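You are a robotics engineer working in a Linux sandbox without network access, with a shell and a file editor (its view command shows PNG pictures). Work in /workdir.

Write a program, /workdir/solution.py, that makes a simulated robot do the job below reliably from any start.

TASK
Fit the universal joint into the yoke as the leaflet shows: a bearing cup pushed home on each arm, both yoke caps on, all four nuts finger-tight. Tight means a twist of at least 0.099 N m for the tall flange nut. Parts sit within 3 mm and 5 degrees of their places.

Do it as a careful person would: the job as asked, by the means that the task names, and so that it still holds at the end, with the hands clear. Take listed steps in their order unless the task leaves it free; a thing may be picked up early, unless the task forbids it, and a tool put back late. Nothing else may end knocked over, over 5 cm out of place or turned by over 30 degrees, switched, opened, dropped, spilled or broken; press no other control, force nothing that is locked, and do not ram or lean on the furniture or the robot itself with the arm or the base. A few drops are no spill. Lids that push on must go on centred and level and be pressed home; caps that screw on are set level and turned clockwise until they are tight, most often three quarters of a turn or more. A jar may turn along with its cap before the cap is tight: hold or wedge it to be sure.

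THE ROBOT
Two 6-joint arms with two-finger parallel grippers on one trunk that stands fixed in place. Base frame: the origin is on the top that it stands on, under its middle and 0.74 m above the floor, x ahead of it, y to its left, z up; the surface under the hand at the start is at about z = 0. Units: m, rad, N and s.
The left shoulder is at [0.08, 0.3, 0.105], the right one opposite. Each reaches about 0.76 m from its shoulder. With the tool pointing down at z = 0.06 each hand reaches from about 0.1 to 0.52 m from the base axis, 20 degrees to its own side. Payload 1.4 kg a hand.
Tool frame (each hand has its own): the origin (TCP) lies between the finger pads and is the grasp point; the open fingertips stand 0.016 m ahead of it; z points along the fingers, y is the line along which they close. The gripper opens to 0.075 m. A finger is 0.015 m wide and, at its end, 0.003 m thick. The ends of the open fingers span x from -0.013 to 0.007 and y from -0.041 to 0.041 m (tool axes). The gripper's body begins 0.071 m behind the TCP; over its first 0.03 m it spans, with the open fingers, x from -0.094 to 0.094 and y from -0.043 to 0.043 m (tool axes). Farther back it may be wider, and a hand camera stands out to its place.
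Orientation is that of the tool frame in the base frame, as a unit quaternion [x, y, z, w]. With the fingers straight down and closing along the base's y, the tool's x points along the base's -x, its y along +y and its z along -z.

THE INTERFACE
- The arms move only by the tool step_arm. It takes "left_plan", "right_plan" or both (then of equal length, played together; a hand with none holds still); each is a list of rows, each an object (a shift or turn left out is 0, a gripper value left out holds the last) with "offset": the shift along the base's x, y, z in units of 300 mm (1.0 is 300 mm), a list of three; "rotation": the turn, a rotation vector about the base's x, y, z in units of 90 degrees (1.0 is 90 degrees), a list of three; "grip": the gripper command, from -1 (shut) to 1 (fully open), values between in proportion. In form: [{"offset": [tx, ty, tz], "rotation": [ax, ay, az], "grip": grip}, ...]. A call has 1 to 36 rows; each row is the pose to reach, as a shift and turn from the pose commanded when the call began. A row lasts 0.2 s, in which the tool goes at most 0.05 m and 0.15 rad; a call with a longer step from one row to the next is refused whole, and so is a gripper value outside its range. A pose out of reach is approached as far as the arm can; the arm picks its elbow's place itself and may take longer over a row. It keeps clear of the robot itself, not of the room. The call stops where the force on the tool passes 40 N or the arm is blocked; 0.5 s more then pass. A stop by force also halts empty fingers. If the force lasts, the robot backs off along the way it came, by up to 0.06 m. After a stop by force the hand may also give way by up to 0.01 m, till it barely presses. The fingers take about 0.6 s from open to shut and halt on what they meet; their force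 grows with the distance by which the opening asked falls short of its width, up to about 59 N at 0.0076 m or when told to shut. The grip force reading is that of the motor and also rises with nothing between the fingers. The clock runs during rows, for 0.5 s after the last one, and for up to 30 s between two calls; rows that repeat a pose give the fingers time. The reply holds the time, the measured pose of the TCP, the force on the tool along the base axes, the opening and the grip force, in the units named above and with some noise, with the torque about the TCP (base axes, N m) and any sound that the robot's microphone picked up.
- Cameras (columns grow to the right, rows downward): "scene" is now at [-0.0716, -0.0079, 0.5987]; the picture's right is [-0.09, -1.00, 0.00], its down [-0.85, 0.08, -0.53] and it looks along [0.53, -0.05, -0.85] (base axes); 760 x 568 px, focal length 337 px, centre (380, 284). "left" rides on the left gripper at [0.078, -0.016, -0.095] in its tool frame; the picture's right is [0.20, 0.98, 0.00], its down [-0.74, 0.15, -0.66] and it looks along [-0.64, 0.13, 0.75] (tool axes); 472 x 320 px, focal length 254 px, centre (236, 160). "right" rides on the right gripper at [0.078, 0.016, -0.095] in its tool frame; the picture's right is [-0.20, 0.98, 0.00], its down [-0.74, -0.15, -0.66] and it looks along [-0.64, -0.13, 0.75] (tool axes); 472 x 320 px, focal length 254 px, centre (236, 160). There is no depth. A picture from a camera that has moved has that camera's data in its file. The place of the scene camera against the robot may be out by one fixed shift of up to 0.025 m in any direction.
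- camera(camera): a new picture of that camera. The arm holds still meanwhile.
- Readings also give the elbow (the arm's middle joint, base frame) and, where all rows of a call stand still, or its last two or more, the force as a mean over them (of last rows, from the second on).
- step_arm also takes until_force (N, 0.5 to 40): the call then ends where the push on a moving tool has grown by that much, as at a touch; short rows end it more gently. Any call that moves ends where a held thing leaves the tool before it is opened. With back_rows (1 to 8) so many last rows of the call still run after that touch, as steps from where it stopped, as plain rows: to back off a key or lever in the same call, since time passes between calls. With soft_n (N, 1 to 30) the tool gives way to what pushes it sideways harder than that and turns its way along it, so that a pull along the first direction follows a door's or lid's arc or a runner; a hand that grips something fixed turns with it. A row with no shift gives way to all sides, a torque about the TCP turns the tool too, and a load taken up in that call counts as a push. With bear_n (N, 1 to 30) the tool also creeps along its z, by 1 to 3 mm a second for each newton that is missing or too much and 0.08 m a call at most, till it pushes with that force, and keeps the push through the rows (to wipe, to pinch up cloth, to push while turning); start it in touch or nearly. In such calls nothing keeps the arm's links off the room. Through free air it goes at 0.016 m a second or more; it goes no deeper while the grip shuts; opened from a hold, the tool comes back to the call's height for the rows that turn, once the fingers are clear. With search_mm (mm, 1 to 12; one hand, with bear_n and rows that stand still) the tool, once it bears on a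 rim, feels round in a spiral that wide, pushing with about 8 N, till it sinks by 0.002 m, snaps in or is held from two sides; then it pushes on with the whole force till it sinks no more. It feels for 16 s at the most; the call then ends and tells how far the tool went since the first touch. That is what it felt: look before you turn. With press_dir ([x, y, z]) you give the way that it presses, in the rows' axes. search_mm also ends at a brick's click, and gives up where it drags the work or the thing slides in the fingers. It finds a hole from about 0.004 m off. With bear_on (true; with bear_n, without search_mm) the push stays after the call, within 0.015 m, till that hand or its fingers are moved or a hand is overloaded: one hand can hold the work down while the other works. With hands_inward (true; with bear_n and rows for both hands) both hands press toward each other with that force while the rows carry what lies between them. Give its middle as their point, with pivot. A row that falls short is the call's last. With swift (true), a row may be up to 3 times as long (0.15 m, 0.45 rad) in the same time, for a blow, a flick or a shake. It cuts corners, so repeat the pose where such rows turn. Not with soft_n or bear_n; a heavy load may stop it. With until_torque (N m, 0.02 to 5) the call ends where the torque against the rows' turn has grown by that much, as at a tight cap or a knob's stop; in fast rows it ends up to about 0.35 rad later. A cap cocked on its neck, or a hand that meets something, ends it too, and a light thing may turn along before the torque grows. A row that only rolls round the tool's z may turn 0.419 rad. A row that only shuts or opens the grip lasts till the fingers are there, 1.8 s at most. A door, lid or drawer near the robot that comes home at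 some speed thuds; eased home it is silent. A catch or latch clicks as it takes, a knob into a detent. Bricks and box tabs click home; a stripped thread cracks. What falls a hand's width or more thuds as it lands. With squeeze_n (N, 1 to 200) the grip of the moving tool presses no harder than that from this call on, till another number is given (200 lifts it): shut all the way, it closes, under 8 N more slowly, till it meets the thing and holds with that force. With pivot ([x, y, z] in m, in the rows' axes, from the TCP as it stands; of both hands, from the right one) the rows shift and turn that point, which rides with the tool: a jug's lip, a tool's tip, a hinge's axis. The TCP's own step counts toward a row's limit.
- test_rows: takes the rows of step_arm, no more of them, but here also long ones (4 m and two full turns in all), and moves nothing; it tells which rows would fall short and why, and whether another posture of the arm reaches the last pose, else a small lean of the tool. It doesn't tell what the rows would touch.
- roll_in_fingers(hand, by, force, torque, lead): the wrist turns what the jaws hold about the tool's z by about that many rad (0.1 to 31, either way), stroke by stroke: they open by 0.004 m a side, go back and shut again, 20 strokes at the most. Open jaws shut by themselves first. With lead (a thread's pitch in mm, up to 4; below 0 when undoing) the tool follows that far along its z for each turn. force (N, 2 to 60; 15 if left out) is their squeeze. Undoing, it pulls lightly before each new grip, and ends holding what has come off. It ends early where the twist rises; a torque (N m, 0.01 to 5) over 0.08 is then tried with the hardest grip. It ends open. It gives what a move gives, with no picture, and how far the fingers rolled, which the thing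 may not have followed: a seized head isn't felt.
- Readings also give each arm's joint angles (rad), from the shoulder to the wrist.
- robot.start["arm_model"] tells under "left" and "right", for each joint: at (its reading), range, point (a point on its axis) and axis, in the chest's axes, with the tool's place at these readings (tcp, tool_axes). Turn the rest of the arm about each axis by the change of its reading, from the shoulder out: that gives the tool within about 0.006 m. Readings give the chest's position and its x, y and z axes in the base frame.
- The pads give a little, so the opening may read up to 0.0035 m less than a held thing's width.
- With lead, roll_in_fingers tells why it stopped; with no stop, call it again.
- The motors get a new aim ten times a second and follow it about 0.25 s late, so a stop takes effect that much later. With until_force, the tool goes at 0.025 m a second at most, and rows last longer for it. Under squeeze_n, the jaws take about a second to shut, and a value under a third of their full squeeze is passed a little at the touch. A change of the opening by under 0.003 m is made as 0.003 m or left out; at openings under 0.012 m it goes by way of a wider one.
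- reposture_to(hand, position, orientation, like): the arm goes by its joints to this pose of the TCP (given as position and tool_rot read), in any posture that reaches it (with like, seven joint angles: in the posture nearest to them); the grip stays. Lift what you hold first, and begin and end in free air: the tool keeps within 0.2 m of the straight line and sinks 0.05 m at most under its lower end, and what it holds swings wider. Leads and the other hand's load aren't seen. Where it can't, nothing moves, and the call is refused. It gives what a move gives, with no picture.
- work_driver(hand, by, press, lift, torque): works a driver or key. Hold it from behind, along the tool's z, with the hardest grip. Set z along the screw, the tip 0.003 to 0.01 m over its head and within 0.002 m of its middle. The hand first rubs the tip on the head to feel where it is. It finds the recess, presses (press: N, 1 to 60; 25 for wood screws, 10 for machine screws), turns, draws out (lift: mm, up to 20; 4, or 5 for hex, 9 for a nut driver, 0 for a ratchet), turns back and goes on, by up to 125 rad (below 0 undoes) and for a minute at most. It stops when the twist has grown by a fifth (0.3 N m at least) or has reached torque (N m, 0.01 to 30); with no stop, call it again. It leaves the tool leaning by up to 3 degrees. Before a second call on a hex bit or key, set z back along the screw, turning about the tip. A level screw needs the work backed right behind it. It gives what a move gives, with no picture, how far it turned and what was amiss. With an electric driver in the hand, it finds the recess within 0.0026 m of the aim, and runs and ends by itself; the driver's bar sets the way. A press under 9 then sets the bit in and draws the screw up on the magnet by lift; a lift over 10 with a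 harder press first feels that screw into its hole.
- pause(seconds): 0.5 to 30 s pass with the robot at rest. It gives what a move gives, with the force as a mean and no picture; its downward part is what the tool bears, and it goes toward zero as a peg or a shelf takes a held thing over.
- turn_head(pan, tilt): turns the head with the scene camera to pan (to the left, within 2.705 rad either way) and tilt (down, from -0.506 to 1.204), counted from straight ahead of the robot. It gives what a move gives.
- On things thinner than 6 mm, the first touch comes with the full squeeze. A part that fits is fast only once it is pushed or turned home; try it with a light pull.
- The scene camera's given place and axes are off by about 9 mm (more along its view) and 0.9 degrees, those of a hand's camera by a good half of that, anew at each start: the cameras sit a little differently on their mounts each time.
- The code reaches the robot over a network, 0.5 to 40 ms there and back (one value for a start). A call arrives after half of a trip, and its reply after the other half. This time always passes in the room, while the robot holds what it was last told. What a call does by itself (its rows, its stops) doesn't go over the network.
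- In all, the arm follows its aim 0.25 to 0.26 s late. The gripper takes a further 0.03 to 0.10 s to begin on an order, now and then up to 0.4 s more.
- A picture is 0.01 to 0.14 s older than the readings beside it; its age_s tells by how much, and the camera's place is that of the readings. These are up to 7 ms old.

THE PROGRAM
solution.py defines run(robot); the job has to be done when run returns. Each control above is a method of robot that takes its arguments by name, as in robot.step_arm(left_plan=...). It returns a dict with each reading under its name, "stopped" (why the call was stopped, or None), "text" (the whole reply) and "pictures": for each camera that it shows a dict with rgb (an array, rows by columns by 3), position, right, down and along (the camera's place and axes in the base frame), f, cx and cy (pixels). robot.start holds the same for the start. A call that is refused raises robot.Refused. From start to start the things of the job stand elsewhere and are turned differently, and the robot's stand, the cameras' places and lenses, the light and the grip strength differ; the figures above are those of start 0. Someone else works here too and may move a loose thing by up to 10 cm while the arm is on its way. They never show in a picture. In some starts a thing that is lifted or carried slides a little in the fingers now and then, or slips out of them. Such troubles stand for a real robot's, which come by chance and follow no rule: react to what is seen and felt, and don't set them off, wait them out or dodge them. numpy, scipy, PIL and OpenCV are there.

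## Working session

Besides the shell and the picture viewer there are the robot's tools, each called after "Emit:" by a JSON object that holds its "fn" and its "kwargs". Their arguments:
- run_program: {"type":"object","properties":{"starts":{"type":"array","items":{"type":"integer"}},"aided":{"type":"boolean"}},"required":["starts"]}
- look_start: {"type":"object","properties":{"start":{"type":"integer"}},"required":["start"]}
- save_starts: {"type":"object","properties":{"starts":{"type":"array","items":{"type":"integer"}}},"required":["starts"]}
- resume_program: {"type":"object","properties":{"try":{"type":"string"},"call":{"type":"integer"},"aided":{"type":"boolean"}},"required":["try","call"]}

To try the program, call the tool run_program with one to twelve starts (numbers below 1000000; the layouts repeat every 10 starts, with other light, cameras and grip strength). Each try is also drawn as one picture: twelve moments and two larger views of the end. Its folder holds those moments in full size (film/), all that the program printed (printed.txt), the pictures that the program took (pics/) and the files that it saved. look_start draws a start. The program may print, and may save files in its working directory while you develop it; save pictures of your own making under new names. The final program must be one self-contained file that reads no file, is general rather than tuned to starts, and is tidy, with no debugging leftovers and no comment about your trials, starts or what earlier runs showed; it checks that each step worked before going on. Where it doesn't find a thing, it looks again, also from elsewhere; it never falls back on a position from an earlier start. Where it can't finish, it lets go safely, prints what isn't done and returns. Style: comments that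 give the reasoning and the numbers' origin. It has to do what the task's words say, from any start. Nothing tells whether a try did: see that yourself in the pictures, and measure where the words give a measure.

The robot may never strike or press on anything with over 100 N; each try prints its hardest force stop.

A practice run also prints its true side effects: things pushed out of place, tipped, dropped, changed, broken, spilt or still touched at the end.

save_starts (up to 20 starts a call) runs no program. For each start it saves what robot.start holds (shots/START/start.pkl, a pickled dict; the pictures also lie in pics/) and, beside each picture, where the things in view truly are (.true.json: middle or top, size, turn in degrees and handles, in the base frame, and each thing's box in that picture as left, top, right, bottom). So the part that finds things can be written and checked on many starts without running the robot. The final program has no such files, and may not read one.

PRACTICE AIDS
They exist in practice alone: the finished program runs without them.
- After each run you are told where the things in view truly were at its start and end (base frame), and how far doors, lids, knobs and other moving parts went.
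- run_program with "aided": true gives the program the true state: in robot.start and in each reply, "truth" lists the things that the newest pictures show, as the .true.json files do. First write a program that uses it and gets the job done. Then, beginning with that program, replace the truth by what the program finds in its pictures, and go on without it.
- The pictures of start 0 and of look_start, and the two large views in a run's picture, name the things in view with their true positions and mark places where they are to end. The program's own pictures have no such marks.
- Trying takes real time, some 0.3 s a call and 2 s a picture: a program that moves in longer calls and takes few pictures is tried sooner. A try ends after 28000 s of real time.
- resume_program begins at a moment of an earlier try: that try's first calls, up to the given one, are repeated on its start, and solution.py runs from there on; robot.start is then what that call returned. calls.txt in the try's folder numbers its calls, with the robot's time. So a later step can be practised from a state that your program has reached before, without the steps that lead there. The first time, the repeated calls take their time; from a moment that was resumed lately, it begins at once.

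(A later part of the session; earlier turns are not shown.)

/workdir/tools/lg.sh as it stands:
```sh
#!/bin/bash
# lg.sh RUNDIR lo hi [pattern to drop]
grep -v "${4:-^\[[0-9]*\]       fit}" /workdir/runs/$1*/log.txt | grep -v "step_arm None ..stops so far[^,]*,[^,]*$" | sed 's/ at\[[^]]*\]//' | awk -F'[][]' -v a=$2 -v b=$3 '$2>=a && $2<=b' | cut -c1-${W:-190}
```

```bash
cd /workdir; W=210 tools/lg.sh 057_start191 815 935 | grep -v "camera None" | head -150
```

```text
[815]    travel ->  (0.1s) right miss[-1.6 1.2 0.2 -0.1 -0.1 0.7] q=[21 10 113 24 -5 -8] w=27.4 g=0.1 F=[3.7, 1.7, 0.1] M=[-0.08, -0.02, -0.03]
[816] > confirm  nut[424.7 -147.1 7.3 83.6 -48.2 -45.7]  t=1436.5 real=1884
[816]    identify  [424.7 -147.1 7.3] -> nut[421.9 -154.4 7.6 84.0 -47.3 -44.9]  (1.6s) 
[816]       locate merit 1.11
[816]    relocate -> [422.1 -154.3 6.6 83.9 -47.4 -44.8] (0.1s) 
[817]    glide ->  (0.0s) miss[-0.1 -0.6 1.0 0.0 0.0 -0.8] w=27.4 g=0.2 F=[0.9, 0.9, 0.8] M=[-0.03, 0.07, -0.04]
[818]       locate merit 1.08
[818]    relocate -> [422.3 -154.7 5.8 83.4 -48.4 -45.7] (0.2s) 
[819]    glide ->  (0.0s) miss[-0.2 1.0 2.0 -0.0 0.0 0.5] w=27.4 g=0.0 F=[-0.1, -1.0, 1.2] M=[0.0, 0.02, 0.02]
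[820]       locate merit 1.03
[820]    relocate -> [421.7 -153.7 5.6 83.6 -47.8 -45.1] (0.2s) 
[821]    glide ->  (0.0s) miss[-0.7 -0.1 -1.0 0.1 -0.0 -0.2] w=27.4 g=0.1 F=[-0.1, 0.3, 1.9] M=[-0.01, 0.03, 0.03]
[822]       locate merit 1.06
[822]    relocate -> [421.1 -153.7 5.6 83.2 -48.9 -46.0] (0.2s) 
[823]    glide ->  (0.0s) miss[0.2 -0.0 -0.9 0.1 0.1 0.6] w=27.4 g=0.0 F=[-2.6, -0.6, -0.7] M=[0.05, -0.02, 0.06]
[824]       locate merit 1.08
[824]    relocate -> [420.4 -153.8 6.0 83.2 -49.1 -46.0] (0.2s) 
[825]    glide ->  (0.0s) miss[0.2 0.4 -1.4 0.1 0.2 -0.0] w=27.4 g=0.1 F=[3.2, -0.2, -0.8] M=[0.02, 0.02, 0.06]
[826]       locate merit 1.16
[826]    relocate -> [420.6 -153.4 6.2 83.6 -48.1 -45.1] (0.2s) 
[827]    glide ->  (0.0s) miss[0.0 -0.4 -0.9 -0.0 -0.0 -0.9] w=27.4 g=0.1 F=[2.6, 0.5, -2.5] M=[0.03, 0.02, -0.05]
[828]       locate merit 1.08
[828]    relocate -> [420.5 -153.8 6.4 83.4 -48.7 -45.4] (0.2s) 
[829]    open_to 0 ->  (0.0s) w=14.0 g=28.1 F=[-3.2, -1.4, -0.4] M=[0.01, -0.05, -0.04]
[830]    glide ->  (0.0s) miss[0.9 0.6 -1.2 0.1 0.1 0.1] w=14.0 g=28.8 F=[0.4, -0.7, -2.9] M=[0.04, -0.04, -0.02]
[830] > put t=1450.4 real=1898
[831]    watch ->  (0.2s) UNTIED held[-1.3 0.3 1.0 0.1 0.9 0.0] off seat[134.1 135.2 -58.9] 
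[831]    put -> Choice(0.4 right w=None short=0.0  place[0.0 0.0 0.0 -0.0 -0.0 -120.0]) (0.0s) 
[831] > insert Choice(0.4 right w=None short=0.0  place[0.0 0.0 0.0 -0.0 -0.0 -120.0]) t=1450.4 real=1899
[832]    travel ->  (0.2s) right miss[1.3 -0.5 2.7 -0.0 -0.7 0.2] q=[-7 8 127 77 -53 51] w=14.0 g=28.6 F=[2.3, 0.0, -1.5] M=[0.06, -0.05, -0.04]
[832] > line_up Choice(0.4 right w=None short=0.0  place[0.0 0.0 0.0 -0.0 -0.0 -120.0]) [0.0 0.0 0.7] [0.8 0.3 14.0 -91.2 91.3 -51.7] t=1458.3 real=1905
[833]    watch ->  (0.3s) held[-1.6 0.3 1.2 0.2 0.5 0.1] off seat[0.4 1.9 18.0] 
[834]    glide ->  (0.0s) miss[-2.0 -0.5 0.2 -0.3 0.4 -0.1] w=14.0 g=28.8 F=[1.2, -0.2, -0.2] M=[0.01, 0.03, 0.01]
[835]    watch ->  (0.3s) held[-1.6 0.3 1.1 0.2 -0.1 0.1] off seat[-1.2 -2.0 12.6] 
[836]    glide ->  (0.0s) miss[-0.8 0.6 -0.9 -0.4 0.5 0.2] w=14.0 g=29.2 F=[-1.0, 0.5, 0.4] M=[-0.05, 0.08, 0.03]
[837]    watch ->  (0.3s) held[-1.6 0.3 1.1 0.1 0.0 0.1] off seat[-0.1 -0.6 9.9] 
[838]    glide ->  (0.0s) miss[0.1 -0.2 -0.6 0.1 0.1 0.0] w=14.0 g=29.0 F=[-1.3, -0.5, 0.6] M=[-0.08, 0.09, 0.03]
[839]    watch ->  (0.3s) held[-1.6 0.3 1.0 0.1 -0.1 0.1] off seat[0.2 -0.1 8.1] 
[839] > work_in Choice(0.4 right w=None short=0.0  place[0.0 0.0 0.0 -0.0 -0.0 -120.0]) [0.0 0.0 0.7] t=1462.7 real=1912
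[840]    press ->  (0.0s) 0.0N miss[0.2 1.4 5.2 1.0 0.8 -0.4] w=14.0 g=29.1 F=[0.2, 0.1, 3.8] M=[-0.04, 0.07, 0.06]
[841]    watch ->  (0.3s) held[-1.6 0.3 1.2 0.1 0.2 0.1] off seat[-0.9 1.5 8.2] 
[842]    press ->  (0.0s) 2.0N miss[1.6 -0.1 0.4 0.6 -0.6 -0.5] w=14.0 g=29.4 F=[2.0, -0.2, 2.1] M=[0.0, -0.04, 0.0]
[843]    watch ->  (0.3s) held[-1.7 0.3 1.3 0.1 0.4 0.1] off seat[0.6 1.7 7.9] 
[844]    press ->  (0.0s) 4.0N miss[0.7 -1.9 -4.1 -0.5 -1.0 0.3] w=14.0 g=28.6 F=[0.8, 0.5, 0.9] M=[0.02, 0.08, -0.01]
[845]    watch ->  (0.3s) held[-1.4 0.3 0.7 0.1 0.6 0.1] off seat[1.7 -1.0 3.9] 
[846]    press ->  (0.0s) 4.0N miss[-0.6 -0.6 1.6 0.7 0.2 -0.2] w=14.0 g=29.2 F=[2.3, -5.9, 7.1] M=[0.04, 0.03, 0.05]
[847]    watch ->  (0.3s) held[-1.4 0.3 0.4 0.1 0.2 0.1] off seat[1.8 -0.9 3.6] 
[847] < work_in 0.0036
[848]    glide ->  (0.0s) miss[0.2 -1.5 -3.2 -0.3 -0.4 0.2] w=14.0 g=28.4 F=[1.3, -0.5, -0.8] M=[-0.08, -0.02, 0.06]
[848] > line_up Choice(0.4 right w=None short=0.0  place[0.0 0.0 0.0 -0.0 -0.0 -120.0]) [0.1 -0.3 0.7] [0.8 0.3 14.0 -91.2 91.3 -51.7] t=1482.1 real=1931
[849]    watch ->  (0.3s) held[-1.5 0.3 0.5 0.1 0.8 0.1] off seat[-0.1 -1.6 10.7] 
[850]    glide ->  (0.0s) miss[0.4 0.8 1.1 0.1 -0.1 -0.0] w=14.0 g=29.5 F=[0.7, -1.1, -2.4] M=[-0.02, -0.04, 0.07]
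[851]    watch ->  (0.3s) held[-1.6 0.3 0.8 0.1 1.4 0.1] off seat[0.7 0.7 13.4] 
[852]    glide ->  (0.0s) miss[-0.7 0.5 1.8 0.6 -0.1 -0.5] w=14.0 g=29.0 F=[1.9, -0.7, 0.0] M=[-0.02, 0.04, 0.01]
[853]    watch ->  (0.3s) held[-1.6 0.3 0.7 0.1 1.4 0.1] off seat[-0.5 0.0 13.0] 
[854]    glide ->  (0.0s) miss[0.4 -0.1 1.8 0.4 0.2 -0.4] w=14.0 g=29.1 F=[-0.9, 0.3, 1.6] M=[0.05, 0.03, -0.01]
[855]    watch ->  (0.3s) held[-1.6 0.3 0.7 0.1 1.5 0.1] off seat[-0.2 0.1 10.5] 
[855] > work_in Choice(0.4 right w=None short=0.0  place[0.0 0.0 0.0 -0.0 -0.0 -120.0]) [0.1 -0.3 0.7] t=1486.5 real=1937
[856]    press ->  (0.0s) 0.0N miss[0.2 1.3 5.1 0.9 0.9 -0.4] w=14.0 g=29.2 F=[-1.9, 0.4, 4.2] M=[-0.04, 0.02, 0.02]
[857]    watch ->  (0.3s) held[-1.6 0.3 0.7 0.1 1.3 0.1] off seat[0.2 1.1 7.9] 
[858]    press ->  (0.0s) 2.0N miss[1.9 0.8 0.1 0.3 0.3 -0.1] w=14.0 g=29.6 F=[1.1, 1.0, 2.8] M=[0.0, -0.02, 0.0]
[859]    watch ->  (0.3s) held[-1.6 0.3 0.8 0.1 1.4 0.1] off seat[0.2 2.0 8.0] 
[860]    press ->  (0.0s) 4.0N miss[1.5 0.9 -0.4 -0.3 0.2 0.1] w=14.0 g=29.1 F=[2.9, 0.1, 4.4] M=[0.01, 0.02, -0.03]
[861]    watch ->  (0.3s) held[-1.7 0.3 0.7 0.2 1.2 0.1] off seat[1.0 1.9 8.3] 
[861] < work_in 0.0083
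[862]    glide ->  (0.0s) miss[1.7 0.5 -1.3 0.0 -0.1 0.2] w=14.0 g=29.3 F=[-1.6, 0.7, -1.3] M=[0.03, -0.01, -0.05]
[862] > line_up Choice(0.4 right w=None short=0.0  place[0.0 0.0 0.0 -0.0 -0.0 -120.0]) [-0.1 0.3 0.7] [0.8 0.3 14.0 -91.2 91.3 -51.7] t=1500.6 real=1952
[863]    watch ->  (0.3s) held[-1.6 0.3 0.7 0.1 1.2 0.1] off seat[1.4 0.5 13.2] 
[864]    glide ->  (0.0s) miss[-1.2 -0.8 -0.1 -0.3 0.4 0.3] w=14.0 g=29.4 F=[1.9, -1.0, -0.5] M=[0.0, 0.03, 0.03]
[865]    watch ->  (0.3s) held[-1.6 0.3 0.5 0.1 0.8 0.1] off seat[-0.8 -1.3 12.5] 
[866]    glide ->  (0.0s) miss[-0.8 0.4 -0.2 -0.1 0.1 -0.0] w=14.0 g=29.0 F=[0.4, 0.1, 0.7] M=[-0.06, 0.04, -0.01]
[867]    watch ->  (0.3s) held[-1.6 0.3 0.6 0.1 1.2 0.1] off seat[-1.3 -0.2 10.3] 
[868]    glide ->  (0.0s) miss[0.1 0.2 1.2 0.1 -0.1 0.1] w=14.0 g=29.6 F=[-2.3, 1.0, 1.5] M=[0.03, 0.02, 0.01]
[869]    watch ->  (0.3s) held[-1.7 0.3 0.8 0.1 1.5 0.1] off seat[-0.4 0.5 10.0] 
[869] > work_in Choice(0.4 right w=None short=0.0  place[0.0 0.0 0.0 -0.0 -0.0 -120.0]) [-0.1 0.3 0.7] t=1505.0 real=1958
[870]    press ->  (0.0s) 0.0N miss[-0.2 1.4 5.3 1.2 0.6 -0.6] w=14.0 g=28.7 F=[-0.5, -0.3, 3.8] M=[-0.06, -0.01, 0.06]
[871]    watch ->  (0.3s) held[-1.6 0.3 0.8 0.1 1.6 0.1] off seat[-1.0 1.6 8.3] 
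[872]    press ->  (0.0s) 2.0N miss[1.9 0.8 0.2 0.4 -0.1 -0.3] w=14.0 g=29.3 F=[2.4, -0.9, 3.3] M=[-0.01, -0.01, 0.06]
[873]    watch ->  (0.3s) held[-1.6 0.3 0.7 0.1 1.5 0.1] off seat[0.8 1.9 8.0] 
[874]    press ->  (0.0s) 4.0N miss[2.1 -0.3 -0.6 0.4 -0.4 -0.5] w=14.0 g=29.0 F=[2.8, 0.6, 3.6] M=[-0.01, -0.01, 0.0]
[875]    watch ->  (0.3s) held[-1.6 0.3 0.7 0.1 1.4 0.1] off seat[0.6 2.4 8.1] 
[875] < work_in 0.0081
[876]    glide ->  (0.0s) miss[1.9 -0.0 -0.4 0.2 -0.3 -0.2] w=14.0 g=29.7 F=[-0.6, -0.5, -1.7] M=[0.02, -0.04, -0.07]
[876] > line_up Choice(0.4 right w=None short=0.0  place[0.0 0.0 0.0 -0.0 -0.0 -120.0]) [0.2 -0.7 0.7] [0.8 0.3 14.0 -91.2 91.3 -51.7] t=1519.2 real=1973
[877]    watch ->  (0.3s) held[-1.6 0.3 0.8 0.1 1.5 0.1] off seat[1.6 0.7 14.2] 
[878]    glide ->  (0.0s) miss[-0.1 0.6 0.5 0.1 -0.2 -0.2] w=14.0 g=29.1 F=[-0.6, 0.2, 1.5] M=[0.07, 0.0, -0.03]
[879]    watch ->  (0.3s) held[-1.7 0.3 0.9 0.1 1.7 0.1] off seat[0.6 0.2 13.3] 
[880]    glide ->  (0.0s) miss[-0.9 0.3 1.1 0.3 0.5 -0.1] w=14.0 g=28.8 F=[1.3, -0.3, 0.9] M=[0.06, 0.01, -0.09]
[881]    watch ->  (0.3s) held[-1.6 0.3 0.8 0.1 1.7 0.1] off seat[-0.4 -0.7 11.8] 
[882]    glide ->  (0.0s) miss[0.2 -0.5 -0.7 -0.2 0.4 0.0] w=14.0 g=28.7 F=[-1.6, 1.5, 0.7] M=[0.04, 0.0, -0.06]
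[883]    watch ->  (0.3s) held[-1.4 0.3 0.5 0.1 1.5 0.1] off seat[0.7 -1.1 8.4] 
[884]    glide ->  (0.0s) miss[-0.5 -0.4 -0.4 -0.4 -0.4 0.1] w=14.0 g=29.5 F=[1.8, -0.7, 0.0] M=[0.01, 0.04, 0.01]
[885]    watch ->  (0.3s) held[-1.4 0.3 0.3 0.1 1.2 0.1] off seat[0.7 -1.0 8.1] 
[885] > work_in Choice(0.4 right w=None short=0.0  place[0.0 0.0 0.0 -0.0 -0.0 -120.0]) [0.2 -0.7 0.7] t=1525.1 real=1982
[886]    press ->  (0.0s) 0.0N miss[-0.2 1.1 4.6 0.7 1.0 -0.4] w=14.0 g=28.5 F=[-2.1, -5.3, 6.0] M=[-0.12, -0.09, 0.02]
[887]    watch ->  (0.3s) held[-1.6 0.3 0.8 0.1 0.3 0.1] off seat[0.2 0.5 7.1] 
[888]    press ->  (0.0s) 2.0N miss[0.1 -0.5 -2.9 -0.7 -0.5 0.3] w=14.0 g=28.6 F=[2.0, -1.7, 2.4] M=[-0.1, 0.03, 0.04]
[889]    watch ->  (0.3s) held[-1.5 0.3 -0.1 0.1 0.7 0.1] off seat[1.6 -0.9 3.9] 
[890]    press ->  (0.0s) 2.0N miss[-0.1 -0.3 1.6 0.6 0.5 -0.3] w=14.0 g=28.7 F=[3.7, -6.5, 4.9] M=[-0.05, 0.01, 0.05]
[891]    watch ->  (0.3s) held[-2.1 0.3 -1.0 -0.0 0.3 0.2] off seat[1.5 -0.9 3.4] 
[892]    press ->  (0.0s) 4.0N miss[0.1 -1.3 -0.2 0.1 -0.3 0.1] w=13.3 g=26.2 F=[4.9, -11.8, 7.3] M=[-0.03, -0.04, -0.03]
[893]    watch ->  (0.4s) held[-1.7 0.3 -0.8 0.0 0.2 0.2] off seat[1.6 -0.8 3.6] 
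[893] < work_in 0.0036
[894]    glide ->  (0.0s) miss[1.8 -1.8 -9.6 -1.4 -1.5 0.7] w=12.2 g=28.9 F=[0.3, 1.1, -7.3] M=[0.08, 0.08, -0.04]
[894] > line_up Choice(0.4 right w=None short=0.0  place[0.0 0.0 0.0 -0.0 -0.0 -120.0]) [-0.2 0.7 0.7] [0.8 0.3 14.0 -91.2 91.3 -51.7] t=1544.4 real=2001
[895]    watch ->  (0.3s) held[-1.7 0.3 0.2 0.1 0.4 0.2] off seat[1.8 -1.0 3.8] 
[896]    glide ->  (0.0s) miss[0.5 -2.0 -7.9 -1.7 -1.4 0.8] w=12.2 g=29.3 F=[2.3, -0.1, -10.4] M=[0.06, -0.01, -0.1]
[897]    watch ->  (0.3s) held[-2.0 0.2 0.6 0.1 0.7 0.1] off seat[1.5 -1.0 3.5] 
[898]    glide ->  (0.0s) miss[0.7 -2.1 -6.2 -1.5 -1.3 0.8] w=12.2 g=28.4 F=[0.8, 1.1, -9.5] M=[-0.12, -0.04, -0.02]
[899]    watch ->  (0.3s) held[-2.1 0.2 0.8 0.1 0.7 0.1] off seat[1.5 -1.0 3.2] 
[900]    glide ->  (0.0s) miss[0.2 -1.7 -4.8 -1.2 -1.2 0.6] w=12.2 g=28.4 F=[5.7, -0.5, -9.9] M=[-0.29, 0.01, 0.1]
[901]    watch ->  (0.3s) held[-2.2 0.2 0.8 0.1 0.7 0.1] off seat[1.5 -1.0 3.1] 
[902]    glide ->  (0.0s) miss[0.1 -1.7 -5.0 -1.1 -1.1 0.5] w=12.2 g=29.0 F=[6.6, -6.2, -11.2] M=[-0.26, -0.06, 0.07]
[903]    watch ->  (0.3s) held[-2.2 0.2 0.8 0.1 0.7 0.1] off seat[1.5 -1.0 3.0] 
[904]    glide ->  (0.0s) miss[0.2 -1.4 -4.3 -1.0 -1.0 0.6] w=12.2 g=28.7 F=[6.6, -14.0, -11.4] M=[-0.37, -0.17, 0.08]
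[905]    watch ->  (0.3s) held[-3.0 0.3 0.5 0.0 0.8 0.1] off seat[1.6 -1.0 3.4] 
[905] > work_in Choice(0.4 right w=None short=0.0  place[0.0 0.0 0.0 -0.0 -0.0 -120.0]) [-0.2 0.7 0.7] t=1552.0 real=2015
[906]    press ->  (0.0s) 0.0N miss[-0.6 0.1 2.9 0.5 -0.2 0.2] w=12.2 g=29.1 F=[9.4, -17.2, -5.1] M=[-0.43, -0.08, 0.11]
[907]    watch ->  (0.5s) held[-2.8 0.1 -0.3 -0.0 0.5 0.0] off seat[-0.2 -0.3 6.2] 
[908]    press ->  (0.0s) 2.0N miss[-0.4 2.4 3.5 1.2 0.4 -0.0] w=12.2 g=30.4 F=[6.1, -1.8, -11.8] M=[-0.26, -0.17, 0.09]
[909]    watch ->  (0.5s) held[-1.9 0.0 -0.2 0.0 0.3 0.0] off seat[-4.2 2.0 10.5] 
[910]    press ->  (0.0s) 4.0N miss[-1.0 2.3 2.1 0.9 0.1 0.2] w=12.2 g=29.9 F=[7.0, 0.8, -11.7] M=[-0.1, 0.0, 0.03]
[911]    watch ->  (0.6s) held[-1.7 -0.1 -0.6 -0.0 -0.1 -0.0] off seat[-3.7 1.6 13.0] 
[911] < work_in 0.0130
[912]     step_arm stopped in row 4 (right hand): the held thing left the tool; the commanded pose is now the measured one ['stopped in row 4 (right hand): the held thing left the tool; the commanded pose is no
[912]    glide -> stopped in row 4 (right hand): the held thing left the tool; the commanded pose is now the measured one (0.0s) miss[-5.1 11.2 33.3 7.2 7.0 -3.3] w=0.0 g=5.8 F=[0.1, 1.4, 1.7] M=[-0.06, -0.03, 
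[912] PRINT Working on the third nut: the third nut does not go in.
[912] > put t=1566.5 real=2029
[913] PRINT Working on the third nut: the nut has slipped out of the fingers.
[913] > pick t=1566.5 real=2031
[913] > inspect [227.0 -142.0 0.0] nut 0.0000 t=1566.5 real=2031
[913] > visit [227.0 -142.0 6.0] t=1566.5 real=2031
[914]    open_to 0.0750 ->  (0.0s) w=74.5 g=0.1 F=[1.0, -0.2, 0.2] M=[0.03, -0.02, 0.04]
[916]    travel ->  (0.2s) right miss[0.1 -0.2 0.5 0.2 0.5 -0.2] q=[33 -13 121 66 -14 -66] w=74.5 g=0.2 F=[0.7, -0.7, 1.1] M=[-0.01, 0.06, -0.03]
[917]    identify  [227.0 -142.0 0.0] nut 0.0000 ->  (0.7s) 
[917]    identify  [179.6 -199.6 11.3] ->  (0.7s) 
[917] < inspect 
[917] > inspect [227.0 -142.0 0.0] nut 0.0040 t=1577.8 real=2043
[917] > visit [227.0 -142.0 6.0] t=1577.8 real=2043
[918]    travel ->  (0.1s) right miss[-0.9 0.3 -0.7 0.4 -0.3 0.1] q=[45 -10 108 81 -0 -95] w=74.5 g=0.1 F=[-2.7, -2.3, -2.8] M=[0.07, 0.0, -0.05]
[919]    identify  [227.0 -142.0 0.0] nut 0.0040 ->  (0.2s) 
[919]    identify  [183.3 -208.3 10.5] -> nut[182.5 -207.7 6.5 0.0 0.0 50.9]  (1.0s) 
[919] < inspect 
[919]    find nut [227.0 -142.0 0.0] -> nut[182.5 -207.7 6.5 0.0 0.0 50.9]  (6.8s) 
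[919]    pick nut[182.5 -207.7 6.5 0.0 0.0 50.9]  -> Choice(0.7 right w=0.013000000000000001 short=None grasp[0.6 -1.1 14.5 85.6 148.2 -7.5])
[920]    open_to 0.0270 ->  (0.0s) w=27.4 g=0.0 F=[-0.3, -0.2, -0.3] M=[0.01, 0.01, 0.0]
[921]    travel ->  (0.2s) right miss[1.2 0.1 1.0 -0.4 0.1 0.4] q=[31 -23 137 58 7 39] w=27.4 g=0.2 F=[1.5, 0.2, 3.2] M=[-0.03, 0.03, 0.02]
[922] > confirm  nut[182.5 -207.7 6.5 0.0 0.0 50.9]  t=1594.1 real=2057
[922]    identify  [182.5 -207.7 6.5] -> nut[182.7 -207.5 6.5 0.0 0.0 45.6]  (1.2s) 
[922]       locate merit 1.39
```

```bash
cd /workdir; grep -n "force" runs/057_start191/log.txt | cut -c1-220 | head -20; echo; grep -n "force" runs/057_start191/log.txt | cut -c1-220 | tail -8; ls runs/057_start191/d*.jpg | sed 's/.*\/d//; s/.jpg//' | awk '$1>=820 && $1<=1000' | tr '\n' ' '
```

```text
2454:[942]     step_arm stopped in row 5 (right hand): the force on the tool passed its limit at 41 N (the readings are from after the stop); the commanded pose is now the measured one ['stopped in row 5 (right hand): th
2455:[942]    press -> stopped in row 5 (right hand): the force on the tool passed its limit at 41 N (the readings are from after the stop); the commanded pose is now the measured one (0.0s) 0.0N miss[-0.5 1.1 9.9 1.3 -0
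2486:[952]     step_arm stopped in row 5 (right hand): the force on the tool passed its limit at 45 N (the readings are from after the stop); the commanded pose is now the measured one ['stopped in row 5 (right hand): th
2487:[952]    press -> stopped in row 5 (right hand): the force on the tool passed its limit at 45 N (the readings are from after the stop); the commanded pose is now the measured one (0.0s) 0.0N miss[0.2 1.1 10.7 1.1 -0
2534:[966]     step_arm stopped in row 4 (right hand): the force on the tool passed its limit at 42 N (the readings are from after the stop); the commanded pose is now the measured one ['stopped in row 4 (right hand): th
2535:[966]    press -> stopped in row 4 (right hand): the force on the tool passed its limit at 42 N (the readings are from after the stop); the commanded pose is now the measured one (0.0s) 0.0N miss[-1.0 1.4 10.8 0.8 -
2582:[980]     step_arm stopped in row 5 (right hand): the force on the tool passed its limit at 42 N (the readings are from after the stop); the commanded pose is now the measured one ['stopped in row 5 (right hand): th
2583:[980]    press -> stopped in row 5 (right hand): the force on the tool passed its limit at 42 N (the readings are from after the stop); the commanded pose is now the measured one (0.0s) 0.0N miss[0.8 1.6 10.3 1.0 -1
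2630:[994]     step_arm stopped in row 4 (right hand): the force on the tool passed its limit at 41 N (the readings are from after the stop); the commanded pose is now the measured one ['stopped in row 4 (right hand): th
2631:[994]    press -> stopped in row 4 (right hand): the force on the tool passed its limit at 41 N (the readings are from after the stop); the commanded pose is now the measured one (0.0s) 0.0N miss[-1.5 0.8 10.6 0.6 -
2673:[1008]     step_arm stopped in row 3 (right hand): the force on the tool passed its limit at 55 N (the readings are from after the stop); the commanded pose is now the measured one ['stopped in row 3 (right hand): t
2674:[1008]    press -> stopped in row 3 (right hand): the force on the tool passed its limit at 55 N (the readings are from after the stop); the commanded pose is now the measured one (0.0s) 0.0N miss[-0.3 1.0 15.8 0.5 
2702:[1018]     step_arm stopped in row 3 (right hand): the force on the tool passed its limit at 50 N (the readings are from after the stop); the commanded pose is now the measured one ['stopped in row 3 (right hand): t
2703:[1018]    press -> stopped in row 3 (right hand): the force on the tool passed its limit at 50 N (the readings are from after the stop); the commanded pose is now the measured one (0.0s) 0.0N miss[0.1 0.5 15.4 0.8 -
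2730:[1028]     step_arm stopped in row 3 (right hand): the force on the tool passed its limit at 44 N (the readings are from after the stop); the commanded pose is now the measured one ['stopped in row 3 (right hand): t
2731:[1028]    glide -> stopped in row 3 (right hand): the force on the tool passed its limit at 44 N (the readings are from after the stop); the commanded pose is now the measured one (0.0s) miss[0.1 -0.9 9.2 0.4 -1.1 0
2742:[1032]     step_arm stopped in row 4 (right hand): the force on the tool passed its limit at 48 N (the readings are from after the stop); the commanded pose is now the measured one ['stopped in row 4 (right hand): t
2743:[1032]    press -> stopped in row 4 (right hand): the force on the tool passed its limit at 48 N (the readings are from after the stop); the commanded pose is now the measured one (0.0s) 0.0N miss[-1.3 -1.2 13.9 0.5
2770:[1042]     step_arm stopped in row 3 (right hand): the force on the tool passed its limit at 43 N (the readings are from after the stop); the commanded pose is now the measured one ['stopped in row 3 (right hand): t
2771:[1042]    glide -> stopped in row 3 (right hand): the force on the tool passed its limit at 43 N (the readings are from after the stop); the commanded pose is now the measured one (0.0s) miss[0.9 1.4 9.3 0.8 -0.9 -0

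5620:[1919]     step_arm stopped in row 3 (right hand): the force on the tool passed its limit at 46 N (the readings are from after the stop); the commanded pose is now the measured one ['stopped in row 3 (right hand): t
5621:[1919]    press -> stopped in row 3 (right hand): the force on the tool passed its limit at 46 N (the readings are from after the stop); the commanded pose is now the measured one (0.0s) 0.0N miss[-1.1 4.7 14.0 1.6 
5654:[1929]     step_arm stopped in row 5 (right hand): the force on the tool passed its limit at 43 N (the readings are from after the stop); the commanded pose is now the measured one ['stopped in row 5 (right hand): t
5655:[1929]    press -> stopped in row 5 (right hand): the force on the tool passed its limit at 43 N (the readings are from after the stop); the commanded pose is now the measured one (0.0s) 0.0N miss[-1.1 1.0 10.3 1.3 
5708:[1943]     step_arm stopped in row 4 (right hand): the force on the tool passed its limit at 46 N (the readings are from after the stop); the commanded pose is now the measured one ['stopped in row 4 (right hand): t
5709:[1943]    press -> stopped in row 4 (right hand): the force on the tool passed its limit at 46 N (the readings are from after the stop); the commanded pose is now the measured one (0.0s) 0.0N miss[1.2 3.9 13.0 1.8 -
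5742:[1953]     step_arm stopped in row 5 (right hand): the force on the tool passed its limit at 42 N (the readings are from after the stop); the commanded pose is now the measured one ['stopped in row 5 (right hand): t
5743:[1953]    press -> stopped in row 5 (right hand): the force on the tool passed its limit at 42 N (the readings are from after the stop); the commanded pose is now the measured one (0.0s) 0.0N miss[-0.8 0.7 10.7 1.1 
0820 0822 0824 0826 0828 0831 0833 0835 0837 0839 0841 0843 0845 0847 0849 0851 0853 0855 0857 0859 0861 0863 0865 0867 0869 0871 0873 0875 0877 0879 0881 0883 0885 0887 0889 0891 0893 0895 0897 0899 0901 0903 0905 0907 0909 0911 0913 0917 0919 0922 0924 0926 0929 0931 0933 0935 0937 0939 0941 0943 0945 0947 0949 0951 0953 0955 0957 0959 0961 0963 0965 0967 0969 0971 0973 0975 0977 0979 0981 0983 0985 0987 0989 0991 0993 0995 0997 0999 
```

```bash
cd /workdir; python3 tools/ds.py 57_191 '839,845,847,891,893,895,905,911,913,917,939,943' 4 1.0; cat tools/ds.py | head -40
```

```text
12
import sys,glob,cv2
sys.path.insert(0,'/workdir/tools');from sheet import sheet
# ds.py run[_start] 'lo-hi,n,...' cols scale [crop]
r=sys.argv[1].split('_'); d=glob.glob(f'/workdir/runs/{int(r[0]):03d}_start'+(r[1] if r[1:] else '*'))[0]
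fs=[]
for part in sys.argv[2].split(','):
    lo,hi=(part.split('-')*2)[:2] if '-' not in part else part.split('-')
    fs+=[f for f in sorted(glob.glob(d+'/d[0-9]*.jpg')) if int(lo)<=int(f.split('/')[-1][1:5])<=int(hi)]
ims=[cv2.imread(f)[:,:,::-1] for f in fs]
lab=None
if len(sys.argv)>5:
    c=eval(sys.argv[5]);ims=[i[c[1]:c[3],c[0]:c[2]] for i in ims];lab=[f.split('/')[-1][1:-4] for f in fs]
sheet(ims,'/workdir/v/a.png',int(sys.argv[3]),float(sys.argv[4]),lab);print(len(ims))
```

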